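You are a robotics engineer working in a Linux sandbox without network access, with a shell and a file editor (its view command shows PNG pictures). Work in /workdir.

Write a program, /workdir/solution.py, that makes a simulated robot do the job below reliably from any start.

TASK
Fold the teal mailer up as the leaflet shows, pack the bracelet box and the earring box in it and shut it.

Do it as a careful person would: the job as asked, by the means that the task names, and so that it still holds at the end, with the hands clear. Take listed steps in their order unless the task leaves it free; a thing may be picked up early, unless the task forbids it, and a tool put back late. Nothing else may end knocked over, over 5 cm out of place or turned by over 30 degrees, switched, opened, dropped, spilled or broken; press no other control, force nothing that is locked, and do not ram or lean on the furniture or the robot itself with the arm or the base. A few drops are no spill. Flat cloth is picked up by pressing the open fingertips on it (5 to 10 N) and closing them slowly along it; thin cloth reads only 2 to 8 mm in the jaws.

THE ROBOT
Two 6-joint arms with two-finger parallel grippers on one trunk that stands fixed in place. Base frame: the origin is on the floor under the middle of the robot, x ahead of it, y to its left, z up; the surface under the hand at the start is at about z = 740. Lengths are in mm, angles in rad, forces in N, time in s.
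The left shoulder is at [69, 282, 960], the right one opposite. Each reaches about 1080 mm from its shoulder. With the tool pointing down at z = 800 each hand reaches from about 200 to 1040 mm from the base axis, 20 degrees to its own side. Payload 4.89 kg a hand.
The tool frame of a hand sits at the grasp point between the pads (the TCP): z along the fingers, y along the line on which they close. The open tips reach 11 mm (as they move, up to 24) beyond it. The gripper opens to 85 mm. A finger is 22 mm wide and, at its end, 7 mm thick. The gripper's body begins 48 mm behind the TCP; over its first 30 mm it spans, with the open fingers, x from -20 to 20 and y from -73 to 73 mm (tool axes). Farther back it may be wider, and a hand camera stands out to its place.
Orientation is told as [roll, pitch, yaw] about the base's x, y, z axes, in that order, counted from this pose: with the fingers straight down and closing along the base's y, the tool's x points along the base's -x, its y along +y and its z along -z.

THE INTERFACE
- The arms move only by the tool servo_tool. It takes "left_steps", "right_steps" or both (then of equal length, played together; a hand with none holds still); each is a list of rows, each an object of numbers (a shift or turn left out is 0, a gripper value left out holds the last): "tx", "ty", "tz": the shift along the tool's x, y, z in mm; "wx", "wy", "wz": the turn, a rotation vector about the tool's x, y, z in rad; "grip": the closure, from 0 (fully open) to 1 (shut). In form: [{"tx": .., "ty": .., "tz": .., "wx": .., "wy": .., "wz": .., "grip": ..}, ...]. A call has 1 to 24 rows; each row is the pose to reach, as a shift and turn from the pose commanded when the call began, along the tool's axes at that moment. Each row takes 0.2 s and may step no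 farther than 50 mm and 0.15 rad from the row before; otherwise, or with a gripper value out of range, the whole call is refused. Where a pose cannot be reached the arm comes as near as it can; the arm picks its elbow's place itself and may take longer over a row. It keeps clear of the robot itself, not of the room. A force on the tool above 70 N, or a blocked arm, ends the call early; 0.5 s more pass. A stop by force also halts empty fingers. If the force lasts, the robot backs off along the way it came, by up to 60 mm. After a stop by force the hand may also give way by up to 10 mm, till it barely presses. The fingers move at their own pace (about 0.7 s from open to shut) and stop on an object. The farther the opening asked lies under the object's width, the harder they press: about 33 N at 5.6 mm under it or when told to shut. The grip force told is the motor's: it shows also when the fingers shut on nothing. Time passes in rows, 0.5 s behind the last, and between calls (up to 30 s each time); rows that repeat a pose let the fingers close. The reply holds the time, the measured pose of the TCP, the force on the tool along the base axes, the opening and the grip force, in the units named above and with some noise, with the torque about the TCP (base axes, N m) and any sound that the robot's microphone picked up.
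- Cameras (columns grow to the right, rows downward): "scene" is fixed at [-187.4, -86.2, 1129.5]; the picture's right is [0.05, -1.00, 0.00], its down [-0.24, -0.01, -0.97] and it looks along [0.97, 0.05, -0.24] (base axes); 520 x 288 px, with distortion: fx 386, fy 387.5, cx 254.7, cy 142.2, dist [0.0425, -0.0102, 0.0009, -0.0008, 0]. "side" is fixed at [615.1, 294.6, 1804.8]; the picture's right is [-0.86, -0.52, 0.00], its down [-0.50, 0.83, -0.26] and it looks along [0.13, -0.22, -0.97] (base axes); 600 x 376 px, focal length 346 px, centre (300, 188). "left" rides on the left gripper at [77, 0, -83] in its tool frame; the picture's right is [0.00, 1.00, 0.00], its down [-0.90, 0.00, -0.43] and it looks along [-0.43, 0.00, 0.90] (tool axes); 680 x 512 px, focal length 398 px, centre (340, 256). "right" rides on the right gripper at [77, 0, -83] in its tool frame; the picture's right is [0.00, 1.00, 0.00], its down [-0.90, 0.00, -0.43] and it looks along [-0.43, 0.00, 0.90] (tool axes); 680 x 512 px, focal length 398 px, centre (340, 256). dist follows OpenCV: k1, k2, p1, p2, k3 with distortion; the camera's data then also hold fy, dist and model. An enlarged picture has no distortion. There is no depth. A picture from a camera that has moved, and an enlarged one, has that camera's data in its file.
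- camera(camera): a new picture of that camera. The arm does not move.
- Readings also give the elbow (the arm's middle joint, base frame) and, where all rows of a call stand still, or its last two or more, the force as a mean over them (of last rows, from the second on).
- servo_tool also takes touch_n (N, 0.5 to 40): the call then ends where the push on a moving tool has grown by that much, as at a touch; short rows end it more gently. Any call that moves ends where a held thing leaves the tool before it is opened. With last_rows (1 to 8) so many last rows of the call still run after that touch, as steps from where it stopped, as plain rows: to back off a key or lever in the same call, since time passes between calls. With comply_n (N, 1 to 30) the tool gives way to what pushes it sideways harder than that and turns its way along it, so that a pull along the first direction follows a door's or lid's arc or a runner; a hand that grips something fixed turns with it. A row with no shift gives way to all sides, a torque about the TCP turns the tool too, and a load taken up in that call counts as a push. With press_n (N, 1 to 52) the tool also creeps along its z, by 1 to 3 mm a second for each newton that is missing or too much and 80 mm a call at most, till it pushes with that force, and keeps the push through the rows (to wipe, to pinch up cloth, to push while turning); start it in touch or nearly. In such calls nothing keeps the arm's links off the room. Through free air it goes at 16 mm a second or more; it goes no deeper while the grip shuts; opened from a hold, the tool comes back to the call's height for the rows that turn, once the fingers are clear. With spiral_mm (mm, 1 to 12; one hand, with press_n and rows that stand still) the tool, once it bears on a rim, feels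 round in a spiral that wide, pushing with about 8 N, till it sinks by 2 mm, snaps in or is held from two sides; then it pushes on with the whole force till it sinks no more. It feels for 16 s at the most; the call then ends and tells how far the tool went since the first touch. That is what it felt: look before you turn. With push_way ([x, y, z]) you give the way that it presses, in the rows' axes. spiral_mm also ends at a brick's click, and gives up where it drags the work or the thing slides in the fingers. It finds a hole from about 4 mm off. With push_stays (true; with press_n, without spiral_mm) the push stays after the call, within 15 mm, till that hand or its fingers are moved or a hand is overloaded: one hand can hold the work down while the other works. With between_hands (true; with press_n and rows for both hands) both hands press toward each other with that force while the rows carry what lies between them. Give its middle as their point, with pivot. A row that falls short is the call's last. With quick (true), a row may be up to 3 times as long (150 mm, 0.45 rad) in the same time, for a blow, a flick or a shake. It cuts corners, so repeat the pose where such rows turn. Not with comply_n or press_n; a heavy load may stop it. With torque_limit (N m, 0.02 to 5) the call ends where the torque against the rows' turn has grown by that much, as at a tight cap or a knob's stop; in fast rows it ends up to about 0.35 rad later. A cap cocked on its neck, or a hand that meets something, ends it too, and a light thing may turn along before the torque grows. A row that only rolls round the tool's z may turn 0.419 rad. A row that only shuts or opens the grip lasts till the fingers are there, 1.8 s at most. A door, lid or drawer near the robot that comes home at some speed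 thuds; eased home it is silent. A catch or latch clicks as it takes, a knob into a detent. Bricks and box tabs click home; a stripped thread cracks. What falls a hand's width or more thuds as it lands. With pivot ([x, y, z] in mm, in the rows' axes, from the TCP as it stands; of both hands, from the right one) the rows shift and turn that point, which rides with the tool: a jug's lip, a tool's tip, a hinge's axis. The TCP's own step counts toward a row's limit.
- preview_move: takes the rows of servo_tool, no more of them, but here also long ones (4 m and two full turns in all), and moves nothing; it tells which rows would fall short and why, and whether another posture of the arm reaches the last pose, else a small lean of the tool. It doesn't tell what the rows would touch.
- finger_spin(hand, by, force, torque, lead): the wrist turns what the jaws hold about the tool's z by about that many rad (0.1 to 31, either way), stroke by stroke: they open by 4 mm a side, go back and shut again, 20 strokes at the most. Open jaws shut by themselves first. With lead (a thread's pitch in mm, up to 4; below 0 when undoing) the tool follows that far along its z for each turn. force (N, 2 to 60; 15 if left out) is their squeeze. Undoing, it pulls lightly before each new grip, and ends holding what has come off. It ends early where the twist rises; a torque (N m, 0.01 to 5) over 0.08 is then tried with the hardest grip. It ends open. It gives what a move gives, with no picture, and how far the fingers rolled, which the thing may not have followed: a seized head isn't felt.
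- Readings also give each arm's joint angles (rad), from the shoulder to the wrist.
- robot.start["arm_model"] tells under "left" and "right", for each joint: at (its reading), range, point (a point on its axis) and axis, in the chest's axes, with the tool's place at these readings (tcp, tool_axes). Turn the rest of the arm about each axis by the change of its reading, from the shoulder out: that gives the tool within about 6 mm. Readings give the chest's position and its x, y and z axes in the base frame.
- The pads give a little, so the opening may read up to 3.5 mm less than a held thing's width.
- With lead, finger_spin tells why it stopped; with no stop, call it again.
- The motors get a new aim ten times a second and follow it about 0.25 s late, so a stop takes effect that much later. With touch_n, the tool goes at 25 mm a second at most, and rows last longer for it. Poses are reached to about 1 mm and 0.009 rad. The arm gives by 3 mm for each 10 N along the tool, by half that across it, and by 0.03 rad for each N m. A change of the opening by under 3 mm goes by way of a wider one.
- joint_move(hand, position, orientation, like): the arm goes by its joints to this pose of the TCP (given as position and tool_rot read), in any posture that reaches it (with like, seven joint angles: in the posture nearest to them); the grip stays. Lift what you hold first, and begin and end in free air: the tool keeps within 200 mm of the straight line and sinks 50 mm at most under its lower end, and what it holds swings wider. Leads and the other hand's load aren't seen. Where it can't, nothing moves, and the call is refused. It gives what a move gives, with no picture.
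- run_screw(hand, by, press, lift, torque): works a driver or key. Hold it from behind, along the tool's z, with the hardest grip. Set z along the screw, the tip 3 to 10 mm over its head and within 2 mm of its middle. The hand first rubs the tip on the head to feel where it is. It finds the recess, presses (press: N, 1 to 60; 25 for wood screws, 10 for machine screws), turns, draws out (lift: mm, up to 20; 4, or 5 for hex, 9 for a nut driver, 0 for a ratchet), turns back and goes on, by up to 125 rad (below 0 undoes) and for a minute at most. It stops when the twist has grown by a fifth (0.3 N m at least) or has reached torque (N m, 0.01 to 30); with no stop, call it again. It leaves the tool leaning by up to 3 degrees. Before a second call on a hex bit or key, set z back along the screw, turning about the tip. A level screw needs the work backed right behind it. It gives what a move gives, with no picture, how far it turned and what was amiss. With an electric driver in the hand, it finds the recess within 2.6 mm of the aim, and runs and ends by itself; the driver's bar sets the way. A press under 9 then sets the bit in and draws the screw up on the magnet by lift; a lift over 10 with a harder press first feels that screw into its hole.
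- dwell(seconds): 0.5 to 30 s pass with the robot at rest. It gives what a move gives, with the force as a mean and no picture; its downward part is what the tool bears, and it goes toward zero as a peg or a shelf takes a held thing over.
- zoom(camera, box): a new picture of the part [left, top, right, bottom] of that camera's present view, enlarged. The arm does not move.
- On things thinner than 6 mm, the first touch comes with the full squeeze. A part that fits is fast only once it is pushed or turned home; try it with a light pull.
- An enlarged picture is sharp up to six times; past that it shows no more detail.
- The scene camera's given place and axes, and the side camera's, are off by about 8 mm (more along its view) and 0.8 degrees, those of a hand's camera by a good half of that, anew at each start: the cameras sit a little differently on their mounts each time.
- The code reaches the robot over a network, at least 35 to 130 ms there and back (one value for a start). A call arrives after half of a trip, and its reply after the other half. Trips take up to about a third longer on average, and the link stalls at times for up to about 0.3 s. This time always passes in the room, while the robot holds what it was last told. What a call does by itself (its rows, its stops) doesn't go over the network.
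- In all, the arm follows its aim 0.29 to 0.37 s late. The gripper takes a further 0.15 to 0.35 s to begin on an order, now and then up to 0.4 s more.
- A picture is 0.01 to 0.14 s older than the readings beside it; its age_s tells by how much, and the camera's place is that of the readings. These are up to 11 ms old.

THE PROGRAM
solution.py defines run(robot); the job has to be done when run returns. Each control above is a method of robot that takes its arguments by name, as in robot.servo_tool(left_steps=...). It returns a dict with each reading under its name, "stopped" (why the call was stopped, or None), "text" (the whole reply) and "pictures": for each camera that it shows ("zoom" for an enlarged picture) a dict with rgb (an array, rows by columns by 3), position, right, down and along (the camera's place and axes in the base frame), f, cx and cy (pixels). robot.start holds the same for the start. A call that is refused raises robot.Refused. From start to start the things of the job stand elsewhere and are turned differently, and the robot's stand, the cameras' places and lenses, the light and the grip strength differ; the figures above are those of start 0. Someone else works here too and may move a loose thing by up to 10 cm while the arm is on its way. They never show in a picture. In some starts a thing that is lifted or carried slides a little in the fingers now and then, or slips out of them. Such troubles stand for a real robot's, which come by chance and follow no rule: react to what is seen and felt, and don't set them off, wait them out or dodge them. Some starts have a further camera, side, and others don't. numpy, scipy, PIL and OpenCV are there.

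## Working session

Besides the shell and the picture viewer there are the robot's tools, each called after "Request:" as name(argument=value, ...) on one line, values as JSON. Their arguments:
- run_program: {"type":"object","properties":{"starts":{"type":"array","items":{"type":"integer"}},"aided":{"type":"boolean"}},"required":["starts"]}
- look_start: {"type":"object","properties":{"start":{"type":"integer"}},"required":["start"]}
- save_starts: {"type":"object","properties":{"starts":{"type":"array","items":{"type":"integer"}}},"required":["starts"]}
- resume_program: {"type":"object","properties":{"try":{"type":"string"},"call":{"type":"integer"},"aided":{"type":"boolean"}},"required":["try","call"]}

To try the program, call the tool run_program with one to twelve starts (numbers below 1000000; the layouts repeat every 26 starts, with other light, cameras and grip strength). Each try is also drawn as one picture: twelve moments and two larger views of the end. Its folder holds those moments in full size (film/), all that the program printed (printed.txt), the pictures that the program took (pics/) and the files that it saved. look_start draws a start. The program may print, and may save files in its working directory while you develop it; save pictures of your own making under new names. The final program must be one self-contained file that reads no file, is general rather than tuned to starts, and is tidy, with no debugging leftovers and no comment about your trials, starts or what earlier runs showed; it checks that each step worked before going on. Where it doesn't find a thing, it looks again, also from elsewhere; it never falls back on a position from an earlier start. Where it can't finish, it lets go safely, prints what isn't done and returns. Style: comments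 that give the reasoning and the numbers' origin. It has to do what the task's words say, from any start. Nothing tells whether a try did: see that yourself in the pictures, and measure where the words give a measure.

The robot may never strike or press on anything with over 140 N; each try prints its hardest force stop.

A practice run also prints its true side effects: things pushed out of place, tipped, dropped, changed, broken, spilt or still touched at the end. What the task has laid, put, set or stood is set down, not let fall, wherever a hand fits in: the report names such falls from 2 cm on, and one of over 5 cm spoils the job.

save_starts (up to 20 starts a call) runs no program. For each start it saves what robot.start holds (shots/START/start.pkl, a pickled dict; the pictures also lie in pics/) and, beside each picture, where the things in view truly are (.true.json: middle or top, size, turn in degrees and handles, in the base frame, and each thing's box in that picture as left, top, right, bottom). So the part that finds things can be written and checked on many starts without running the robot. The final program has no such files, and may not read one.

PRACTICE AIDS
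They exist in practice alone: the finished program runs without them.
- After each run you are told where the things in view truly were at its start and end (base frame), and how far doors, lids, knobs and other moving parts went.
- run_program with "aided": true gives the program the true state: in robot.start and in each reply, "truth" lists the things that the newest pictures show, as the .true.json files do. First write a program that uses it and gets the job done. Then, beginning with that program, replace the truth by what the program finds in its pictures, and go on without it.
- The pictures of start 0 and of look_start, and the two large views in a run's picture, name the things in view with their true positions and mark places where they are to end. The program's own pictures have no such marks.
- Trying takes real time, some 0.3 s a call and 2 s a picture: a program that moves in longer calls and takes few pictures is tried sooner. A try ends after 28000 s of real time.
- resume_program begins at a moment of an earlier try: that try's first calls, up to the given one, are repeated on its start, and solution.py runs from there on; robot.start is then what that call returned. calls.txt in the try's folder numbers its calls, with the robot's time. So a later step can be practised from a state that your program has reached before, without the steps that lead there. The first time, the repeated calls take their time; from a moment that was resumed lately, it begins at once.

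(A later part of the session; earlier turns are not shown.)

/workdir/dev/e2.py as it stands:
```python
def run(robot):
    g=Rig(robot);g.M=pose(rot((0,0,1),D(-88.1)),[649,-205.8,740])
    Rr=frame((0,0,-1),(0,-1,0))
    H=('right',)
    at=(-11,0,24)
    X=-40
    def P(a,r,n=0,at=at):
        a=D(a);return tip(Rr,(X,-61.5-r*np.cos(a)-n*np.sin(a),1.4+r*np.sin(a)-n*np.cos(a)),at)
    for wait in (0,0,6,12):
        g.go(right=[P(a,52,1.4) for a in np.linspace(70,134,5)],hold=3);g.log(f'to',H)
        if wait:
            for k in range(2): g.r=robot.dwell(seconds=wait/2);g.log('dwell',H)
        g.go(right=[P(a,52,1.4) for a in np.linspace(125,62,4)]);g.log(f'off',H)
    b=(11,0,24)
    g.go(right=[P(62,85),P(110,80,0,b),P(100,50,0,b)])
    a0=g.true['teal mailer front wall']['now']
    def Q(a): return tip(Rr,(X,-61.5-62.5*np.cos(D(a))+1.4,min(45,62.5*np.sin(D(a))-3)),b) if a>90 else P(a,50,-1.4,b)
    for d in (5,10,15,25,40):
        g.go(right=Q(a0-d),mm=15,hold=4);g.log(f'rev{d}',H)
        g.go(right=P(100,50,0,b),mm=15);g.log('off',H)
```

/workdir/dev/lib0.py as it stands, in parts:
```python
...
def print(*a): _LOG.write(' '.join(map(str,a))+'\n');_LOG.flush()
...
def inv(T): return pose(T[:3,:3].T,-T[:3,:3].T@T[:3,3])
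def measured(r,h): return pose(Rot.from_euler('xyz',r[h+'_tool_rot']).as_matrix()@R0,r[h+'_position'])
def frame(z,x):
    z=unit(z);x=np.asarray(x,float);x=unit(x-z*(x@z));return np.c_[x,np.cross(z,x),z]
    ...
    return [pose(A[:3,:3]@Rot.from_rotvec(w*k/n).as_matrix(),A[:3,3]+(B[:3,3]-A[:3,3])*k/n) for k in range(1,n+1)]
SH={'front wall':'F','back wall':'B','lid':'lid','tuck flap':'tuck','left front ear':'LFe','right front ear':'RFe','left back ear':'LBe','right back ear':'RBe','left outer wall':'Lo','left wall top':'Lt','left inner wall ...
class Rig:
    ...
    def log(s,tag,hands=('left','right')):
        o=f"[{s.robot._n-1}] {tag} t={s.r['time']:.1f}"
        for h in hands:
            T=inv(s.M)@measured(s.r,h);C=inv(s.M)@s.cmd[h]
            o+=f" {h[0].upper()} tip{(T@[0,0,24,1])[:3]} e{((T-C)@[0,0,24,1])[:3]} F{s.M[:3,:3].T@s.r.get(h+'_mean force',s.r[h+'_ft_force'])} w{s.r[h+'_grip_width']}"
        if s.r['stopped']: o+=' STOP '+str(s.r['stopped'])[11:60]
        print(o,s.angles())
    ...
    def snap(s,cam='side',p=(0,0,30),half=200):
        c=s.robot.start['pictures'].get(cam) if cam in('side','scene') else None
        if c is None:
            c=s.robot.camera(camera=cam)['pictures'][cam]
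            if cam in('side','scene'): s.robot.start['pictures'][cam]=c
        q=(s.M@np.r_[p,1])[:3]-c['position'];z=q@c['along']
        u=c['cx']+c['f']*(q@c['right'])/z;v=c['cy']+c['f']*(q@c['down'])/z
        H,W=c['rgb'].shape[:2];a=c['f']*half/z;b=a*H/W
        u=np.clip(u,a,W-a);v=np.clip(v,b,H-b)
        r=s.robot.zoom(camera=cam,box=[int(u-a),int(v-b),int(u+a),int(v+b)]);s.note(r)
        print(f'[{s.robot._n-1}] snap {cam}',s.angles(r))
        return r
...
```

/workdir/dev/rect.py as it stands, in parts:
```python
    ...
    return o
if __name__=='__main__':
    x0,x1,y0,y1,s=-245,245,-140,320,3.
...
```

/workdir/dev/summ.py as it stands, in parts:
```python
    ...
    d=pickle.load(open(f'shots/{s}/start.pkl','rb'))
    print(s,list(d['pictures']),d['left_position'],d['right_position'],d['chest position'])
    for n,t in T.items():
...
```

View /workdir/dev/a.png

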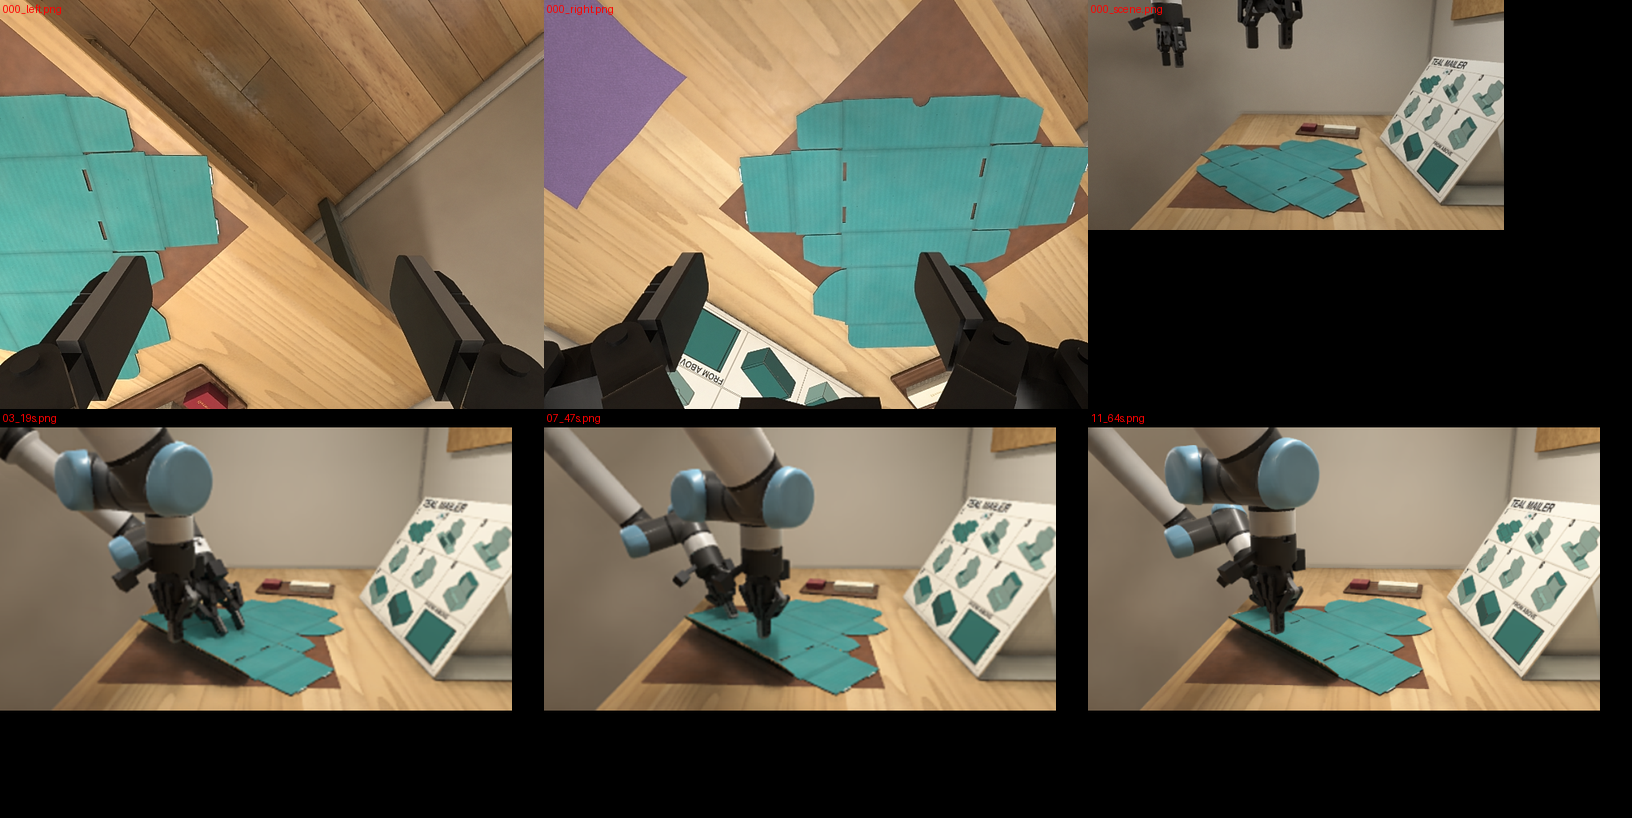

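```bash
mkdir -p /workdir/src; cd /workdir; cat > src/a_geometry.py <<'E'
import cv2
import numpy as np
from scipy import ndimage
from scipy.optimize import least_squares
from scipy.spatial.transform import Rotation

# ----------------------------------------------------------------------------
# Poses. Lengths are in mm and angles in degrees; a pose is a 4 x 4 matrix.
# ----------------------------------------------------------------------------
X, Y, Z = np.eye(3)
HANDS = ('left', 'right')
SIDE = {'left': -1, 'right': 1}             # sign of the mailer's x on that hand's side
OTHER = {'left': 'right', 'right': 'left'}


class Failed(Exception):
    """A step did not work; the text says which."""


def unit(v):
    v = np.asarray(v, float)
    return v / np.linalg.norm(v, axis=-1, keepdims=True)


def sin(degrees):
    return np.sin(np.radians(degrees))


def cos(degrees):
    return np.cos(np.radians(degrees))


def wrap(degrees, period=360):
    return (degrees + period / 2) % period - period / 2


def turn(axis, degrees):
    x, y, z = unit(axis)
    K = np.array([[0, -z, y], [z, 0, -x], [-y, x, 0]])
    return np.eye(3) + sin(degrees) * K + (1 - cos(degrees)) * K @ K


def pose(R=np.eye(3), p=(0, 0, 0)):
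    T = np.eye(4)
    T[:3, :3], T[:3, 3] = R, p
    return T


def inverse(T):
    return pose(T[:3, :3].T, -T[:3, :3].T @ T[:3, 3])


def apply(T, points):
    return np.asarray(points, float) @ T[:3, :3].T + T[:3, 3]


def shifted(T, by):
    return pose(T[:3, :3], T[:3, 3] + by)


def swing(point, axis, degrees):
    """The motion that turns about the line through a point."""
    R = turn(axis, degrees)
    return pose(R, point - R @ point)


def flat_pose(x, y, yaw, z=0.0):
    return pose(turn(Z, yaw), (x, y, z))


def yaw_of(T):
    return np.degrees(np.arctan2(T[1, 0], T[0, 0]))


def rotvec(R):
    return Rotation.from_matrix(R).as_rotvec()


def blend(A, B, part):
    """The pose that part of the way from A to B."""
    R = Rotation.from_rotvec(part * rotvec(A[:3, :3].T @ B[:3, :3])).as_matrix()
    return pose(A[:3, :3] @ R, A[:3, 3] + part * (B[:3, 3] - A[:3, 3]))


def steps(start, end, longest):
    """Even steps from start (left out) to end."""
    count = max(1, int(np.ceil(abs(end - start) / longest)))
    return np.linspace(start, end, count + 1)[1:]


# ----------------------------------------------------------------------------
# The mailer. Its frame lies on the desk under the middle of its floor, with x
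# to the right, y toward the lid and z up. The outlines are the die-cut's,
# measured on the flat blank. Creases lie in the middle of the 3 mm card; each
# is at 0 when flat and at 90 in the shut box.
# ----------------------------------------------------------------------------
CARD = 3.0
MID = CARD / 2
HALF_X, HALF_Y = 98.2, 61.5                 # creases round the floor
EAR_X, TOP_X, INNER_X, EDGE_X = 94.8, 161.2, 168.1, 228.0
FRONT_Y, LID_Y, TUCK_Y, END_Y = -124.0, 124.5, 244.1, 300.0
WING_X = 87.0
RIM = TOP_X - HALF_X + CARD                 # height of the finished side walls


def both_sides(right_half):
    return right_half + [(-x, y) for x, y in right_half[::-1]]


def die_cut():
    """name: (parent, point on the crease, axis that folds it inward, outline)."""
    panels = {
        'floor': (None, (0, 0), X, both_sides([(HALF_X, -HALF_Y), (HALF_X, HALF_Y)])),
        'front wall': ('floor', (0, -HALF_Y), -X, both_sides([(EAR_X, FRONT_Y), (EAR_X, -HALF_Y)])),
        'back wall': ('floor', (0, HALF_Y), X, both_sides([(EAR_X, HALF_Y), (EAR_X, LID_Y)])),
        'lid': ('back wall', (0, LID_Y), X, both_sides([(WING_X, LID_Y), (WING_X, TUCK_Y)])),
        'tuck flap': ('lid', (0, TUCK_Y), X, both_sides(
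            [(82, TUCK_Y), (82, 280), (79.3, 290), (72, 297.3), (62, END_Y)])),
    }
    ear = [(EAR_X, 65.2), (148, 65.2), (151.9, 69), (151.9, 105.6), (127.5, 120), (EAR_X, 122.5)]
    wing = [(WING_X, 127.2), (96.6, 129.3), (105.2, 133.8), (113.4, 140), (122, 149.6),
            (130.9, 162), (140.3, 177.8), (140.3, 218.7), (WING_X, 237.2)]
    for side, s in SIDE.items():
        for name, parent, outline in (
                ('front ear', 'front wall', [(x, -y) for x, y in ear[::-1]]),
                ('back ear', 'back wall', ear),
                ('lid wing', 'lid', wing),
                ('outer wall', 'floor',
                 [(HALF_X, -62.2), (TOP_X, -62.2), (TOP_X, 62.2), (HALF_X, 62.2)]),
                ('wall top', side + ' outer wall',
                 [(TOP_X, -58.7), (INNER_X, -58.7), (INNER_X, 58.7), (TOP_X, 58.7)]),
                ('inner wall', side + ' wall top',
                 [(INNER_X, -58.7), (EDGE_X, -55.7), (EDGE_X, 55.7), (INNER_X, 58.7)])):
            panels[f'{side} {name}'] = (parent, (s * outline[0][0], 0), -s * Y,
                                        [(s * x, y) for x, y in outline[::s]])
    return {name: (parent, np.r_[point, MID], axis, np.array([(x, y, MID) for x, y in outline]))
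            for name, (parent, point, axis, outline) in panels.items()}


PANELS = die_cut()


def fold(angles):
    """For each panel, the motion from its place in the flat blank to its folded place."""
    placed = {None: np.eye(4)}
    for name, (parent, point, axis, _) in PANELS.items():
        angle = angles.get(name, 0)
        placed[name] = placed[parent] @ swing(point, axis, angle) if angle else placed[parent]
    return placed


# ----------------------------------------------------------------------------
# The arms: a turning base, two links and three wrist joints. They keep the
# posture they start in (elbow up), so the joints follow in closed form.
# ----------------------------------------------------------------------------
class Arm:
    def __init__(self, model, chest):
        points, axes = np.array(model['point']) + chest, np.array(model['axis'])
        across = axes[1]

        def in_plane(v):
            return np.linalg.norm(v - across * (v @ across))

        self.base = points[0]
        self.upper, self.fore = in_plane(points[3] - points[1]), in_plane(points[4] - points[3])
        self.knuckle = abs((points[6] - points[5]) @ axes[5])
        self.aside = (points[6] - points[0]) @ across
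        self.tool = abs((np.array(model['tcp']) + chest - points[5]) @ axes[6])
        self.ranges = np.degrees(model['range'])

    def solve(self, T):
        """The posture for a stack of tool poses: a dict of arrays."""
        along = T[..., :3, 2]
        wrist = T[..., :3, 3] - self.tool * along
        d = wrist - self.base
        far = np.maximum(np.hypot(d[..., 0], d[..., 1]), abs(self.aside) + 1)
        heading = np.arctan2(d[..., 1], d[..., 0]) - np.arcsin(self.aside / far)
        out = np.stack([np.cos(heading), np.sin(heading), 0 * heading], -1)
        across = np.cross(Z, out)
        link = np.cross(along, across)
        upright = np.linalg.norm(link, axis=-1)        # 0 where two wrist axes fall in line
        link /= np.maximum(upright, 1e-6)[..., None]
        end = d - self.knuckle * link
        u, v = (end * out).sum(-1), end[..., 2]
        span = np.hypot(u, v)
        rise = np.arctan2(v, u) + np.arccos(np.clip(
            (span ** 2 + self.upper ** 2 - self.fore ** 2) / (2 * span * self.upper), -1, 1))
        camera_side = -T[..., :3, 0]
        roll = np.arctan2((np.cross(link, camera_side) * along).sum(-1), (link * camera_side).sum(-1))
        return {'slack': self.upper + self.fore - span, 'span': span, 'far': far, 'upright': upright,
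                'roll': np.degrees(roll), 'wrist': wrist, 'link': link, 'across': across,
                'elbow': self.base + self.upper * (np.cos(rise)[..., None] * out
                                                   + np.sin(rise)[..., None] * Z)}
E
cat > dev/mock.py <<'E'
"""Local stand-in for the robot + mailer (development only)."""
import sys,pickle,json,glob,time,copy
sys.path.insert(0,'/workdir/src')
import mujoco
from a_geometry import *
from scipy.spatial import ConvexHull
R0=np.diag([-1.,1.,-1.])
def quat(R): x,y,z,w=Rotation.from_matrix(R).as_quat(); return np.array([w,x,y,z])
def fm(v,s=1e-3): return ' '.join(f'{x*s:.6f}' for x in np.ravel(v))
SH={'front wall':'F','back wall':'B','lid':'lid','tuck flap':'tuck','left front ear':'LFe','right front ear':'RFe','left back ear':'LBe','right back ear':'RBe','left outer wall':'Lo','left wall top':'Lt','left inner wall':'Li','right outer wall':'Ro','right wall top':'Rt','right inner wall':'Ri','left lid wing':'Lw','right lid wing':'Rw'}
LEN={'front wall':190,'back wall':190,'lid':174,'tuck flap':164,'ear':57,'outer wall':123,'wall top':117,'inner wall':117,'lid wing':110}
def clen(n): return [v for k,v in LEN.items() if n.endswith(k)][0]
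def ext(w): return 11+np.sqrt(57.5**2-(w/2-5.6)**2)-44.1
K=2500.;C=90.
def layout(s):
    T={}
    for f in glob.glob(f'/workdir/shots/{s%26}/pics/*.true.json'):
        for t in json.load(open(f))['things']: T[t['name']]=t
    d=pickle.load(open(f'/workdir/shots/{s%26}/start.pkl','rb'))
    L=dict(start=d)
    for k,n in(('mailer','teal mailer'),('bracelet','bracelet box'),('earring','earring box')): L[k]=(*T[n]['centre'][:2],T[n]['yaw'])
    b,e=np.array(L['bracelet'][:2]),np.array(L['earring'][:2])
    L['tray']=(*(b+(e-b)*.364),L['earring'][2])
    try: L.update(json.load(open('/workdir/dev/layouts.json'))[str(s%26)])
    except Exception: L.update(edge=(0,0,0),leaflet=(3000,0,0),cloth=(3000,0,0))
    return L
def build(L,mu):
    A=[];rgb='0.2 0.6 0.55 1'
    def body(n):
        par,pt,ax,o=PANELS[n];i=n.replace(' ','_')
        V=np.r_[o-[0,0,1.45],o+[0,0,1.45]]
        A.append(f'<mesh name="{i}" vertex="{fm(V)}"/>')
        s=f'<body name="{i}"'+(f' pos="{fm([*L["mailer"][:2],740])}" euler="0 0 {L["mailer"][2]}"><freejoint/>' if par is None else f'><joint name="{i}" pos="{fm(pt)}" axis="{fm(ax,1)}" range="-178 178" stiffness="1" damping="{clen(n)*2e-5}" armature="{clen(n)*2e-7}" frictionloss="{.028*clen(n)/190}" solreffriction="0.004 1" solimpfriction=".99 .999 .001"/>')
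        s+=f'<geom name="{i}" type="mesh" mesh="{i}" density="170" rgba="{rgb}" friction="{mu}" contype="1" conaffinity="7"/>'
        return s+''.join(body(k) for k,v in PANELS.items() if v[0]==n)+'</body>'
    B=body('floor')
    for h,ct in(('left',2),('right',4)):
        g=f'contype="{ct}" conaffinity="0" rgba=".12 .12 .12 1" friction=".6" mass="0.01"'
        B+=f'<body name="{h}" gravcomp="1"><inertial pos="0 0 0" mass="1" diaginertia=".01 .01 .01"/>'
        for a in 'xyz': B+=f'<joint name="{h}{a}" type="slide" axis="{fm(np.eye(3)["xyz".index(a)],1)}" stiffness="{K}" damping="{C}"/>'
        B+=f'<joint name="{h}r" type="ball" stiffness="30" damping="1.1"/>'
        B+=f'<geom name="{h}_palm" type="box" size=".02 .0375 .015" pos="0 0 -.077" {g}/><geom name="{h}_body" type="cylinder" size=".0385 .1" pos="0 0 -.186" {g}/>'
        B+=f'<geom name="{h}_cam" type="box" size=".021 .021 .012" pos=".082 0 -.0955" euler="0 -25.5 0" {g}/><geom name="{h}_mount" type="box" size=".025 .015 .004" pos=".06 0 -.115" {g}/>'
        for s in(1,-1):
            V=[(x,s*y,z) for x in(-13,13) for y,z in((3,-37.5),(10,-37.5),(30.5,-49),(28,-56),(3,-50))]
            A.append(f'<mesh name="{h}f{s}" vertex="{fm(V)}"/>')
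            B+=f'<geom name="{h}_link{s}" type="box" size=".0195 .005 .031" pos="0 .01 0" euler="5 0 0" {g}/><geom name="{h}_coup{s}" type="box" size=".011 .006 .029" pos="0 .01 0" euler="5 0 0" {g}/>'
            B+=f'<body name="{h}p{s}" gravcomp="1"><joint name="{h}y{s}" type="slide" axis="0 {s} 0" stiffness="12000" damping="100" armature=".3"/><joint name="{h}z{s}" type="slide" axis="0 0 1" stiffness="20000" damping="150" armature=".3"/><geom name="{h}_pad{s}" type="box" size=".011 .00375 .01875" pos="0 {s*.00375} -.01875" {g}/><geom name="{h}_fol{s}" type="mesh" mesh="{h}f{s}" {g}/></body>'
        B+='</body>'
    for n,sz,m,c in(('bracelet',(55,21,9.5),.06,'.9 .87 .75 1'),('earring',(25,25,9.5),.03,'.5 .08 .15 1')):
        B+=f'<body name="{n}" pos="{fm([*L[n][:2],753.6])}" euler="0 0 {L[n][2]}"><freejoint/><geom name="{n}" type="box" size="{fm(sz)}" mass="{m}" rgba="{c}" friction=".4" contype="1" conaffinity="7"/></body>'
    g='rgba=".35 .2 .13 1" friction=".4" contype="1" conaffinity="7"'
    B+=f'<body pos="{fm([*L["tray"][:2],740])}" euler="0 0 {L["tray"][2]}"><geom name="tray" type="box" size=".0625 .1075 .002" pos="0 0 .002" {g}/>'+''.join(f'<geom name="tray{k}{s}" type="box" size="{sz}" pos="{fm(np.array(p)*[s,s,1])}" {g}/>' for s in(1,-1) for k,(sz,p) in enumerate(((".003 .1075 .004",(59.5,0,4)),(".0625 .003 .004",(0,104.5,4)))))+'</body>'
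    B+=f'<body pos="{fm([*L["leaflet"][:2],740])}" euler="0 0 {L["leaflet"][2]}"><geom name="leaflet" type="box" size=".21 .002 .15" pos="0 -.022 .131" euler="-30 0 0" rgba=".95 .93 .88 1" contype="1" conaffinity="7"/></body>'
    B+=f'<geom name="cloth" type="box" size=".125 .125 .001" pos="{fm([*L["cloth"][:2],741])}" euler="0 0 {L["cloth"][2]}" rgba=".5 .35 .6 1" contype="1" conaffinity="7"/>'
    B+=f'<body pos="{fm([*L["edge"][:2],740])}" euler="0 0 {L["edge"][2]}"><geom name="desk" type="box" size=".8 1.3 .02" pos=".8 0 -.02" rgba=".85 .68 .45 1" friction=".33" priority="1" contype="1" conaffinity="7"/></body>'
    return f'<mujoco><option timestep="0.001" integrator="implicitfast" cone="elliptic" impratio="10" noslip_iterations="2"><flag midphase="disable" multiccd="enable"/></option><default><geom solref="0.003 1" solimp=".98 .999 .0005"/></default><asset>{"".join(A)}</asset><worldbody>{B}</worldbody></mujoco>'
def capsules(arm,T):
    s=arm.solve(T);n=s['across']*np.sign(arm.aside);W=s['wrist'];P=W-100*s['link'];z=T[:3,2]
    return [('upper',arm.base+138*n,s['elbow']+138*n,58),('fore',s['elbow']+7*n,P-127*n,45),('w1',P-160*n,P,42),('w2',P-25*s['link'],W,42),('w3',W-25*z,W+110*z,41),
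            ('cam',apply(T,(82,0,-96)),apply(T,(50,0,-115)),27),('grip',apply(T,(0,38,-66)),apply(T,(0,-38,-66)),24),('fing',apply(T,(0,0,-60)),apply(T,(0,0,12)),13)]
def segdist(a,b,c,d):
    t=np.linspace(0,1,14)[:,None];p=a+(b-a)*t;u=d-c
    k=np.clip((p-c)@u/(u@u),0,1)[:,None];return np.linalg.norm(p-c-k*u,axis=1).min()
def raster(tris,cols,cam,W,H):
    Rm=np.array([cam['right'],cam['down'],cam['along']]);P=(tris-cam['position'])@Rm.T
    N=np.cross(P[:,1]-P[:,0],P[:,2]-P[:,0]);N/=np.linalg.norm(N,axis=1,keepdims=True)+1e-12;D=(N*P[:,0]).sum(1)
    img=np.zeros((H,W,3),'f4');img[:]=(.45,.33,.22);zb=np.zeros((H,W),'f4')
    light=Rm@unit((-.3,.4,1));xs=((np.arange(W)+.5-cam['cx'])/cam['f']).astype('f4');ys=((np.arange(H)+.5-cam['cy'])/cam['f']).astype('f4')
    for p,n,d,c in zip(P,N,D,cols):
        if d>=-1e-6 or p[:,2].max()<20: continue
        if p[:,2].min()<20:
            q=[]
            for i in range(3):
                a,b=p[i],p[(i+1)%3]
                if a[2]>=20:q.append(a)
                if (a[2]<20)!=(b[2]<20): q.append(a+(b-a)*(20-a[2])/(b[2]-a[2]))
            p=np.array(q)
        uv=p[:,:2]/p[:,2:];px=uv*cam['f']+(cam['cx'],cam['cy'])
        x0,y0=np.maximum(np.floor(px.min(0)),0).astype(int);x1,y1=np.minimum(np.ceil(px.max(0)),(W,H)).astype(int)
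        if x1<=x0 or y1<=y0: continue
        x=xs[None,x0:x1];y=ys[y0:y1,None];iz=(n[0]*x+n[1]*y+n[2])/d;m=iz>zb[y0:y1,x0:x1]
        for i in range(len(uv)):
            a,b=uv[i],uv[(i+1)%len(uv)];m&=(b[0]-a[0])*(y-a[1])-(b[1]-a[1])*(x-a[0])<=1e-9
        zb[y0:y1,x0:x1][m]=iz[m];img[y0:y1,x0:x1][m]=c*(.65+.35*(n@light))
    return (img*255).clip(0,255).astype('u1'),zb
def hull_tris(V):
    h=ConvexHull(V);t=V[h.simplices];f=(np.cross(t[:,1]-t[:,0],t[:,2]-t[:,0])*h.equations[:,:3]).sum(1)<0;t[f]=t[f][:,::-1];return t
CYL=hull_tris(np.array([(cos(a),sin(a),z) for a in range(0,360,36) for z in(-1,1)],float))
BOX=hull_tris(np.array([(x,y,z) for x in(-1,1) for y in(-1,1) for z in(-1,1)],float))
class Refused(Exception): pass
class Robot:
    Refused=Refused
    def __init__(s,start=11,seed=0,mu=.35,noise=1.,camerr=1.,**over):
        s.L=layout(start);s.L.update(over);s.rng=np.random.default_rng(seed);s.noise=noise
        s.m=m=mujoco.MjModel.from_xml_string(build(s.L,mu));s.d=d=mujoco.MjData(m)
        st=s.L['start'];s.arms={h:Arm(st['arm_model'][h],np.array(st['chest position'])) for h in HANDS}
        s.cmd={h:pose(R0,st[h+'_position']) for h in HANDS};s.aim=copy.deepcopy(s.cmd);s.fil=copy.deepcopy(s.cmd)
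        s.bias={h:s.rng.normal(0,1,(3,4)) for h in HANDS}
        s.w={h:85. for h in HANDS};s.wcmd=dict(s.w);s.stay={};s._n=0
        s.names=[n for n in PANELS if n!='floor'];J=[m.joint(n.replace(' ','_')) for n in s.names]
        s.ji=np.array([j.id for j in J]);s.qi=np.array([j.qposadr[0] for j in J]);s.My=np.array([.24*clen(n)/190 for n in s.names])
        s.p=np.zeros(len(J));s.pm=np.zeros(len(J));s.latched={};s.film=[];s.hits={};s.sounds=[];s.near=(1e9,);s.slack=1e9;s.peak=0
        s.adr={h:m.joint(h+'x').qposadr[0] for h in HANDS};s.vadr={h:m.joint(h+'x').dofadr[0] for h in HANDS}
        s.camerr={h:pose(Rotation.from_rotvec(s.rng.normal(0,.005*camerr,3)).as_matrix(),s.rng.normal(0,1,3)*[2.5,2.5,6]*camerr) for h in HANDS}
        s.lastw={h:None for h in HANDS}
        for h in HANDS: s.drive(h);a=s.adr[h];d.qpos[a:a+11]=m.qpos_spring[a:a+11]
        for i in range(10): s.tick()
        s.start=s.reply();s.start.update({k:st[k] for k in('arm_model','chest position','chest axes')})
        s.start['pictures']={c:s.picture(c) for c in('left','right','scene')}
    def drive(s,h):
        m=s.m;a=s.adr[h];T=s.fil[h];b=s.bias[h]
        m.qpos_spring[a:a+3]=(T[:3,3]+s.noise*.7*np.sin(b[:,:3]@T[:3,3]/40+b[:,3]*3))/1e3;q=np.zeros(4);mujoco.mju_mat2Quat(q,T[:3,:3].ravel());m.qpos_spring[a+3:a+7]=q
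        w=max(0,s.width(h)) if s.lastw[h] is not None else s.w[h];e=ext(w)
        m.qpos_spring[a+7:a+11]=np.array([s.w[h]/2,e,s.w[h]/2,e])/1e3
        if s.lastw[h] is None or abs(w-s.lastw[h])>.2:
            s.lastw[h]=w;th=np.arcsin((w/2-5.6)/57.5);da=.699-th
            for k in(1,-1):
                for n,p,q in(('link',(13.2,-77.5),(w/2+7.6,e-44.5)),('coup',(30.6+31.5*np.cos(da)+4.1*np.sin(da),-83.5+31.5*np.sin(da)-4.1*np.cos(da)),(w/2+25.5,e-51))):
                    g=m.geom(f'{h}_{n}{k}');p=np.array(p);q=np.array(q);c=(p+q)/2;an=-np.arctan2(k*(q-p)[0],(q-p)[1])
                    g.pos[:]=(0,k*c[0]/1e3,c[1]/1e3);g.quat[:]=(np.cos(an/2),np.sin(an/2),0,0)
    def width(s,h): a=s.adr[h];return (s.d.qpos[a+7]+s.d.qpos[a+9])*1e3
    def force(s,h): a=s.adr[h];v=s.vadr[h];return K*(s.d.qpos[a:a+3]-s.m.qpos_spring[a:a+3])+C*s.d.qvel[v:v+3]
    def cforce(s,h): i=s.m.body(h).id;return s.d.cfrc_ext[i:i+3,3:].sum(0)
    def body(s,n): b=s.d.body(n);return pose(b.xmat.reshape(3,3),b.xpos*1e3)
    def tick(s):
        m,d=s.m,s.d;dt=.02
        old={h:s.fil[h] for h in HANDS}
        for h in HANDS:
            if np.abs(s.fil[h]-s.aim[h]).max()>1e-5: s.fil[h]=blend(s.fil[h],s.aim[h],.2)
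            w=s.w[h]+np.clip(s.wcmd[h]-s.w[h],-120*dt,120*dt);s.w[h]=np.clip(w,s.width(h)-5.6,s.width(h)+5.6)
        q0=m.qpos_spring.copy()
        for h in HANDS:
            s.drive(h);a=s.adr[h]
            if q0[a+3:a+7]@m.qpos_spring[a+3:a+7]<0: q0[a+3:a+7]*=-1
        q1=m.qpos_spring.copy()
        for k in range(1,5):
            m.qpos_spring[:]=q0+(q1-q0)*k/4
            q=np.degrees(d.qpos[s.qi]);e=q-s.p;th=14+.92*s.pm;ov=np.abs(e)-th
            grow=(np.abs(s.p)>=s.pm-1e-6)&(e*s.p>=0)
            s.p+=np.sign(e)*(np.maximum(ov,0)/np.where(grow,1.92,1)+np.maximum(np.abs(e)-.78*th,0)*.005/2.5/1.72)
            s.pm=np.maximum(s.pm,np.abs(s.p))
            m.jnt_stiffness[s.ji]=s.My/np.radians(14+.92*s.pm);m.qpos_spring[s.qi]=np.radians(s.p)
            for i,v in s.latched.items(): m.jnt_stiffness[s.ji[i]]=5;m.qpos_spring[s.qi[i]]=v
            mujoco.mj_step(m,d,5)
        mujoco.mj_rnePostConstraint(m,d)
        for h,k in SIDE.items():
            i=s.names.index(h+' outer wall')
            if i not in s.latched and q[i:i+3].sum()>250:
                e=apply(inverse(s.body('floor'))@s.body(h+'_inner_wall'),(k*231,0,1.5))
                if k*e[0]>90.3 and e[2]<2.7:
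                    s.latched.update({j:d.qpos[s.qi[j]] for j in range(i,i+3)});s.sounds.append('a click')
        for g in d.contact.geom[:d.ncon].tolist(): s.hits[tuple(g)]=1
        if int(d.time*50+.5)%25==0:
            s.film.append((d.time,s._n,d.geom_xpos.copy(),d.geom_xmat.copy(),{h:s.body(h) for h in HANDS},s.body('floor')))
            cs=[capsules(s.arms[h],s.body(h)) for h in HANDS]
            s.near=min(s.near,min((segdist(a[1],a[2],b[1],b[2])-a[3]-b[3],a[0],b[0]) for a in cs[0][1:] for b in cs[1][1:]))
    def angles(s): return dict(zip(s.names,np.degrees(s.d.qpos[s.qi])))
    def truth(s):
        o=[]
        for n,b,c in(('teal mailer','floor',1.5),('bracelet box','bracelet',0),('earring box','earring',0)):
            T=s.body(b);o.append(dict(name=n,centre=np.round(apply(T,(0,0,c)),1).tolist(),yaw=round(yaw_of(T),1),tilt=round(np.degrees(np.arccos(min(1,T[2,2]))))))
        return o+[dict(name='teal mailer '+n,now=v) for n,v in s.angles().items()]
    def reply(s,stopped=None,text=''):
        r=dict(time=s.d.time,stopped=stopped,text=text+''.join('\nheard: '+x for x in s.sounds),truth=s.truth());s.sounds=[]
        for h in HANDS:
            T=s.body(h);F=s.cforce(h)
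            r.update({h+'_position':T[:3,3].round(1).tolist(),h+'_tool_rot':Rotation.from_matrix(T[:3,:3]@R0).as_euler('xyz').round(3).tolist(),h+'_ft_force':(F+s.rng.normal(0,.4,3)).round(1).tolist(),h+'_mean force':(F+s.rng.normal(0,.1,3)).round(1).tolist(),h+'_grip_width':round(max(0.3,s.width(h)),1),h+'_gripper_force':(s.width(h)-s.w[h])*6})
        nm=lambda i:s.m.geom(i).name
        hits=set()
        for a,b in s.hits:
            a,b=sorted((nm(a),nm(b)),key=lambda n:not any(k in n for k in('_pad','_fol','_link','_coup','_cam','_mount','_body','_palm')))
            if any(k in a for k in('_fol','_link','_coup','_cam','_mount','_body','_palm')): hits.add(a.rstrip('-1')+'>'+SH.get(b.replace('_',' '),b))
            elif any(k in a+b for k in('leaflet','cloth','tray')) and not any(k in a+b for k in('bracelet','earring')): hits.add(a+'>'+b)
        r['mock']=' '.join(sorted(hits))+(f' NEAR {s.near[0]:.0f} {s.near[1]}/{s.near[2]}' if s.near[0]<25 else '')+(f' SLACK {s.slack:.0f}' if s.slack<15 else '')
        s.hits={};s.near=(1e9,);s.slack=1e9
        return r
    def creep(s,h,way,n):
        return way*np.clip((n+s.cforce(h)@way)*1.6,-40,40)*.02
    def idle(s,t):
        for i in range(int(t*50)):
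            s.stays();s.tick()
    def stays(s):
        for h,(way,n,p0) in s.stay.items():
            T=shifted(s.cmd[h],s.creep(h,way,n))
            if np.linalg.norm(T[:3,3]-p0)<15: s.cmd[h]=s.aim[h]=T
    def dwell(s,seconds): s._n+=1;s.idle(seconds);return s.reply()
    def servo_tool(s,left_steps=None,right_steps=None,touch_n=None,press_n=None,push_way=(0,0,1),push_stays=False,quick=False):
        rows={h:r for h,r in(('left',left_steps),('right',right_steps)) if r};n=len(next(iter(rows.values())))
        P={};text='';stopped=None
        for h,rs in rows.items():
            if len(rs)!=n or n>24: raise Refused('rows')
            P[h]=[s.cmd[h]]+[s.cmd[h]@pose(Rotation.from_rotvec([r.get(k,0) for k in('wx','wy','wz')]).as_matrix(),[r.get(k,0) for k in('tx','ty','tz')]) for r in rs]
            for A,B in zip(P[h],P[h][1:]):
                D=inverse(A)@B;w=rotvec(D[:3,:3]);k=3 if quick else 1
                if np.linalg.norm(D[:3,3])>50*k or np.linalg.norm(w)>max(.15*k,.419 if np.abs(w[:2]).max()+np.abs(D[:3,3]).max()<1e-6 else 0): raise Refused('row too long')
            q=s.arms[h].solve(np.array(P[h]));roll=np.degrees(np.unwrap(np.radians(q['roll'])));s.slack=min(s.slack,q['slack'].min())
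            bad=(q['slack']<.5)|(np.abs(roll)>175)|(q['span']<130)|(q['upright']<.12)
            if bad.any():
                i=max(1,np.argmax(bad));text+=f'row {i} ({h} hand) is out of reach, short by 9 mm: slack {q["slack"][i]:.0f} roll {roll[i]:.0f} up {q["upright"][i]:.2f}\n';P[h][i:]=[P[h][i-1]]*(n+1-i)
            s.stay.pop(h,None)
        s._n+=1;s.idle(.1)
        off={h:np.zeros(3) for h in rows};F0={h:s.cforce(h).copy() for h in HANDS};way={h:s.cmd[h][:3,:3]@unit(push_way) for h in rows}
        for i in range(n+1):
            dur=.5 if i==n else .2;j=min(i+1,n)
            for h in rows:
                if touch_n and i<n: dur=max(dur,np.linalg.norm(P[h][j][:3,3]-P[h][i][:3,3])/25)
                if i<n and 'grip' in rows[h][i]:
                    g=rows[h][i]['grip'];w=85*(1-g) if g<1 else -5.6
                    if not 0<=g<=1: raise Refused('grip')
                    if w!=s.wcmd[h] and np.allclose(P[h][i],P[h][j]): dur=max(dur,abs(w-s.w[h])/120+.2)
                    s.wcmd[h]=w
            N=int(round(dur*50))
            for k in range(1,N+1):
                for h in rows:
                    if s.wcmd[h]<0 and s.width(h)<.3: s.w[h]=max(s.w[h],2.4)
                    if press_n: off[h]+=s.creep(h,way[h],press_n)
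                    s.aim[h]=shifted(blend(P[h][i],P[h][j],k/N),off[h])
                s.stays();s.tick()
                for h in HANDS:
                    F=s.cforce(h);s.peak=max(s.peak,np.linalg.norm(F))
                    if np.linalg.norm(F)>70: stopped=f'row {i} ({h} hand): the force on the tool passed its limit'
                    if touch_n and h in rows:
                        v=P[h][j][:3,3]-P[h][j-1][:3,3]
                        if v@v>1e-6 and -(F-F0[h])@unit(v)>touch_n: stopped=f'row {i} ({h} hand): touch'
                if stopped: break
            if stopped: break
        for h in rows: s.cmd[h]=s.aim[h]=s.fil[h] if stopped else s.aim[h]
        if stopped: s.idle(.5)
        elif push_stays:
            for h in rows: s.stay[h]=(way[h],press_n,s.cmd[h][:3,3].copy())
        return s.reply(stopped,text)
    def scene(s,frame=None,arms=True):
        m=s.m;xp,xm,hs=frame[2:5] if frame else(s.d.geom_xpos,s.d.geom_xmat,{h:s.body(h) for h in HANDS})
        T=[];Cc=[]
        for i in range(m.ngeom):
            g=m.geom(i);t=g.type[0]
            if t==6: V=BOX*g.size
            elif t==5: V=CYL*g.size[[0,0,1]]
            else: k=g.dataid[0];V=m.mesh_vert[m.mesh_vertadr[k]:][m.mesh_face[m.mesh_faceadr[k]:m.mesh_faceadr[k]+m.mesh_facenum[k]]]
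            T.append((V@xm[i].reshape(3,3).T+xp[i])*1e3);c=g.rgba[:3].copy()
            if frame and c[0]<.13: c=np.array((.55,.3,.3) if 'left' in g.name else (.3,.3,.6))
            if frame and ('ear' in g.name[5:] or 'wing' in g.name or 'inner' in g.name or 'tuck' in g.name): c=np.array((.4,.8,.6))
            Cc+=[c]*len(V)
        for h in HANDS if arms else ():
            for n,a,b,r in capsules(s.arms[h],hs[h])[:5]:
                z=unit(b-a);x=unit(np.cross(z,(.3,.5,.1)));r-=3;T.append((CYL*(r,r,np.linalg.norm(b-a)/2+r*.6))@np.array([x,np.cross(z,x),z])+(a+b)/2);Cc+=[np.array((.6,.6,.62))]*len(CYL)
        return np.concatenate(T),Cc
    def picture(s,c,box=None):
        if c in HANDS:
            N=s.body(c)@pose(np.array([[0,1,0],[-.9035,0,-.4286],[-.4286,0,.9035]]).T,(77,0,-83));Tt=N@s.camerr[c];k=dict(f=398.,cx=340.,cy=256.);W,H=680,512
        else:
            p=s.L['start']['pictures'][c];N=Tt=pose(np.c_[p['right'],p['down'],p['along']],p['position']);k={q:p[q] for q in('f','cx','cy')};H,W=p['rgb'].shape[:2]
        if box: z=W/(box[2]-box[0]);k=dict(f=k['f']*z,cx=(k['cx']-box[0])*z,cy=(k['cy']-box[1])*z)
        mk=lambda T:dict(position=T[:3,3],right=T[:3,0],down=T[:3,1],along=T[:3,2],**k)
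        img=raster(*s.scene(),mk(Tt),W,H)[0]
        return dict(mk(N),rgb=(cv2.GaussianBlur(img.astype('f4'),(0,0),.7)+s.rng.normal(0,1.5,img.shape)).clip(0,255).astype('u1'),age_s=.05)
    def camera(s,camera): s._n+=1;s.idle(.1);return dict(pictures={camera:s.picture(camera)},text='',stopped=None,truth=s.truth())
    def zoom(s,camera,box): s._n+=1;s.idle(.1);return dict(pictures={'zoom':s.picture(camera,box)},text='',stopped=None,truth=s.truth())
    def strip(s,times,out='/workdir/dev/a.png',views=((250,-520,380),),at=(0,10,60),f=560,cols=4,W=400,H=320,arms=True):
        ims=[]
        for t in times:
            fr=min(s.film,key=lambda x:abs(x[0]-t));M=flat_pose(*fr[5][:2,3],yaw_of(fr[5]),740)
            for v in views:
                p=apply(M,v);z=unit(apply(M,at)-p);x=unit(np.cross(z,Z))
                im,zb=raster(*s.scene(fr,arms),dict(position=p,right=x,down=np.cross(z,x),along=z,f=f,cx=W/2,cy=H/2),W,H)
                im[np.abs(cv2.Laplacian(zb,-1))>zb*.006]//=2
                im=np.ascontiguousarray(im[...,::-1]);cv2.putText(im,f'{fr[0]:.1f}s #{fr[1]}',(3,14),0,.5,(0,0,255),1);ims.append(im)
        while len(ims)%cols: ims.append(ims[0]*0)
        cv2.imwrite(out,np.vstack([np.hstack(ims[i:i+cols]) for i in range(0,len(ims),cols)]))
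if __name__=='__main__':
    t=time.time();r=Robot(11);print(time.time()-t)
    for h in HANDS: print({k:np.round(v,1) for k,v in r.arms[h].solve(r.cmd[h]).items()},r.L['start'][h+'_elbow'],vars(r.arms[h]))
    t=time.time();r.servo_tool(right_steps=[dict(tz=20*k,ty=10*k,grip=k/10) for k in range(1,11)]);r.dwell(3);print(time.time()-t,r.d.time,r.width('right'))
    r.strip([0,1,2,5])
E
python dev/mock.py
```

```text
0.2581632137298584
{'slack': np.float64(265.4), 'span': np.float64(551.7), 'far': np.float64(591.6), 'upright': np.float64(1.0), 'roll': np.float64(-20.5), 'wrist': array([ 553. ,   92.8, 1238.5]), 'link': array([ 0.9, -0.3,  0. ]), 'across': array([ 0.3,  0.9, -0. ]), 'elbow': array([ 160.6,  382.3, 1371.3])} [157.4, 377.6, 1367.8] {'base': array([ 60. , 419.9, 960. ]), 'upper': np.float64(425.04950484812554), 'fore': np.float64(391.97842861380155), 'knuckle': np.float64(100.03702999999994), 'aside': np.float64(-134.03414), 'tool': np.float64(241.99063), 'ranges': array([[-170.00001556,  170.00001556],
       [ -94.99984018,  112.00007092],
       [   0.        ,    0.        ],
       [   2.00019566,  164.00000153],
       [ -66.00015434,  273.00006543],
       [-170.00001556,  170.00001556],
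       [-175.00021824,  175.00021824]])}
{'slack': np.float64(311.2), 'span': np.float64(505.8), 'far': np.float64(498.8), 'upright': np.float64(1.0), 'roll': np.float64(-6.4), 'wrist': array([ 552.5, -340.8, 1293.2]), 'link': array([ 1. , -0.1,  0. ]), 'across': array([ 0.1,  1. , -0. ]), 'elbow': array([  59.4, -420. , 1385. ])} [58.4, -412.3, 1386.6] {'base': array([  60. , -420.1,  960. ]), 'upper': np.float64(425.0001528263215), 'fore': np.float64(391.98940030367584), 'knuckle': np.float64(100.00594000000004), 'aside': np.float64(133.98363999999998), 'tool': np.float64(242.01764), 'ranges': array([[-170.00001556,  170.00001556],
       [ -94.99984018,  112.00007092],
       [   0.        ,    0.        ],
       [   2.00019566,  164.00000153],
       [ -66.00015434,  273.00006543],
       [-170.00001556,  170.00001556],
       [-175.00021824,  175.00021824]])}
1.5707178115844727 5.800000000000272 -5.6
```

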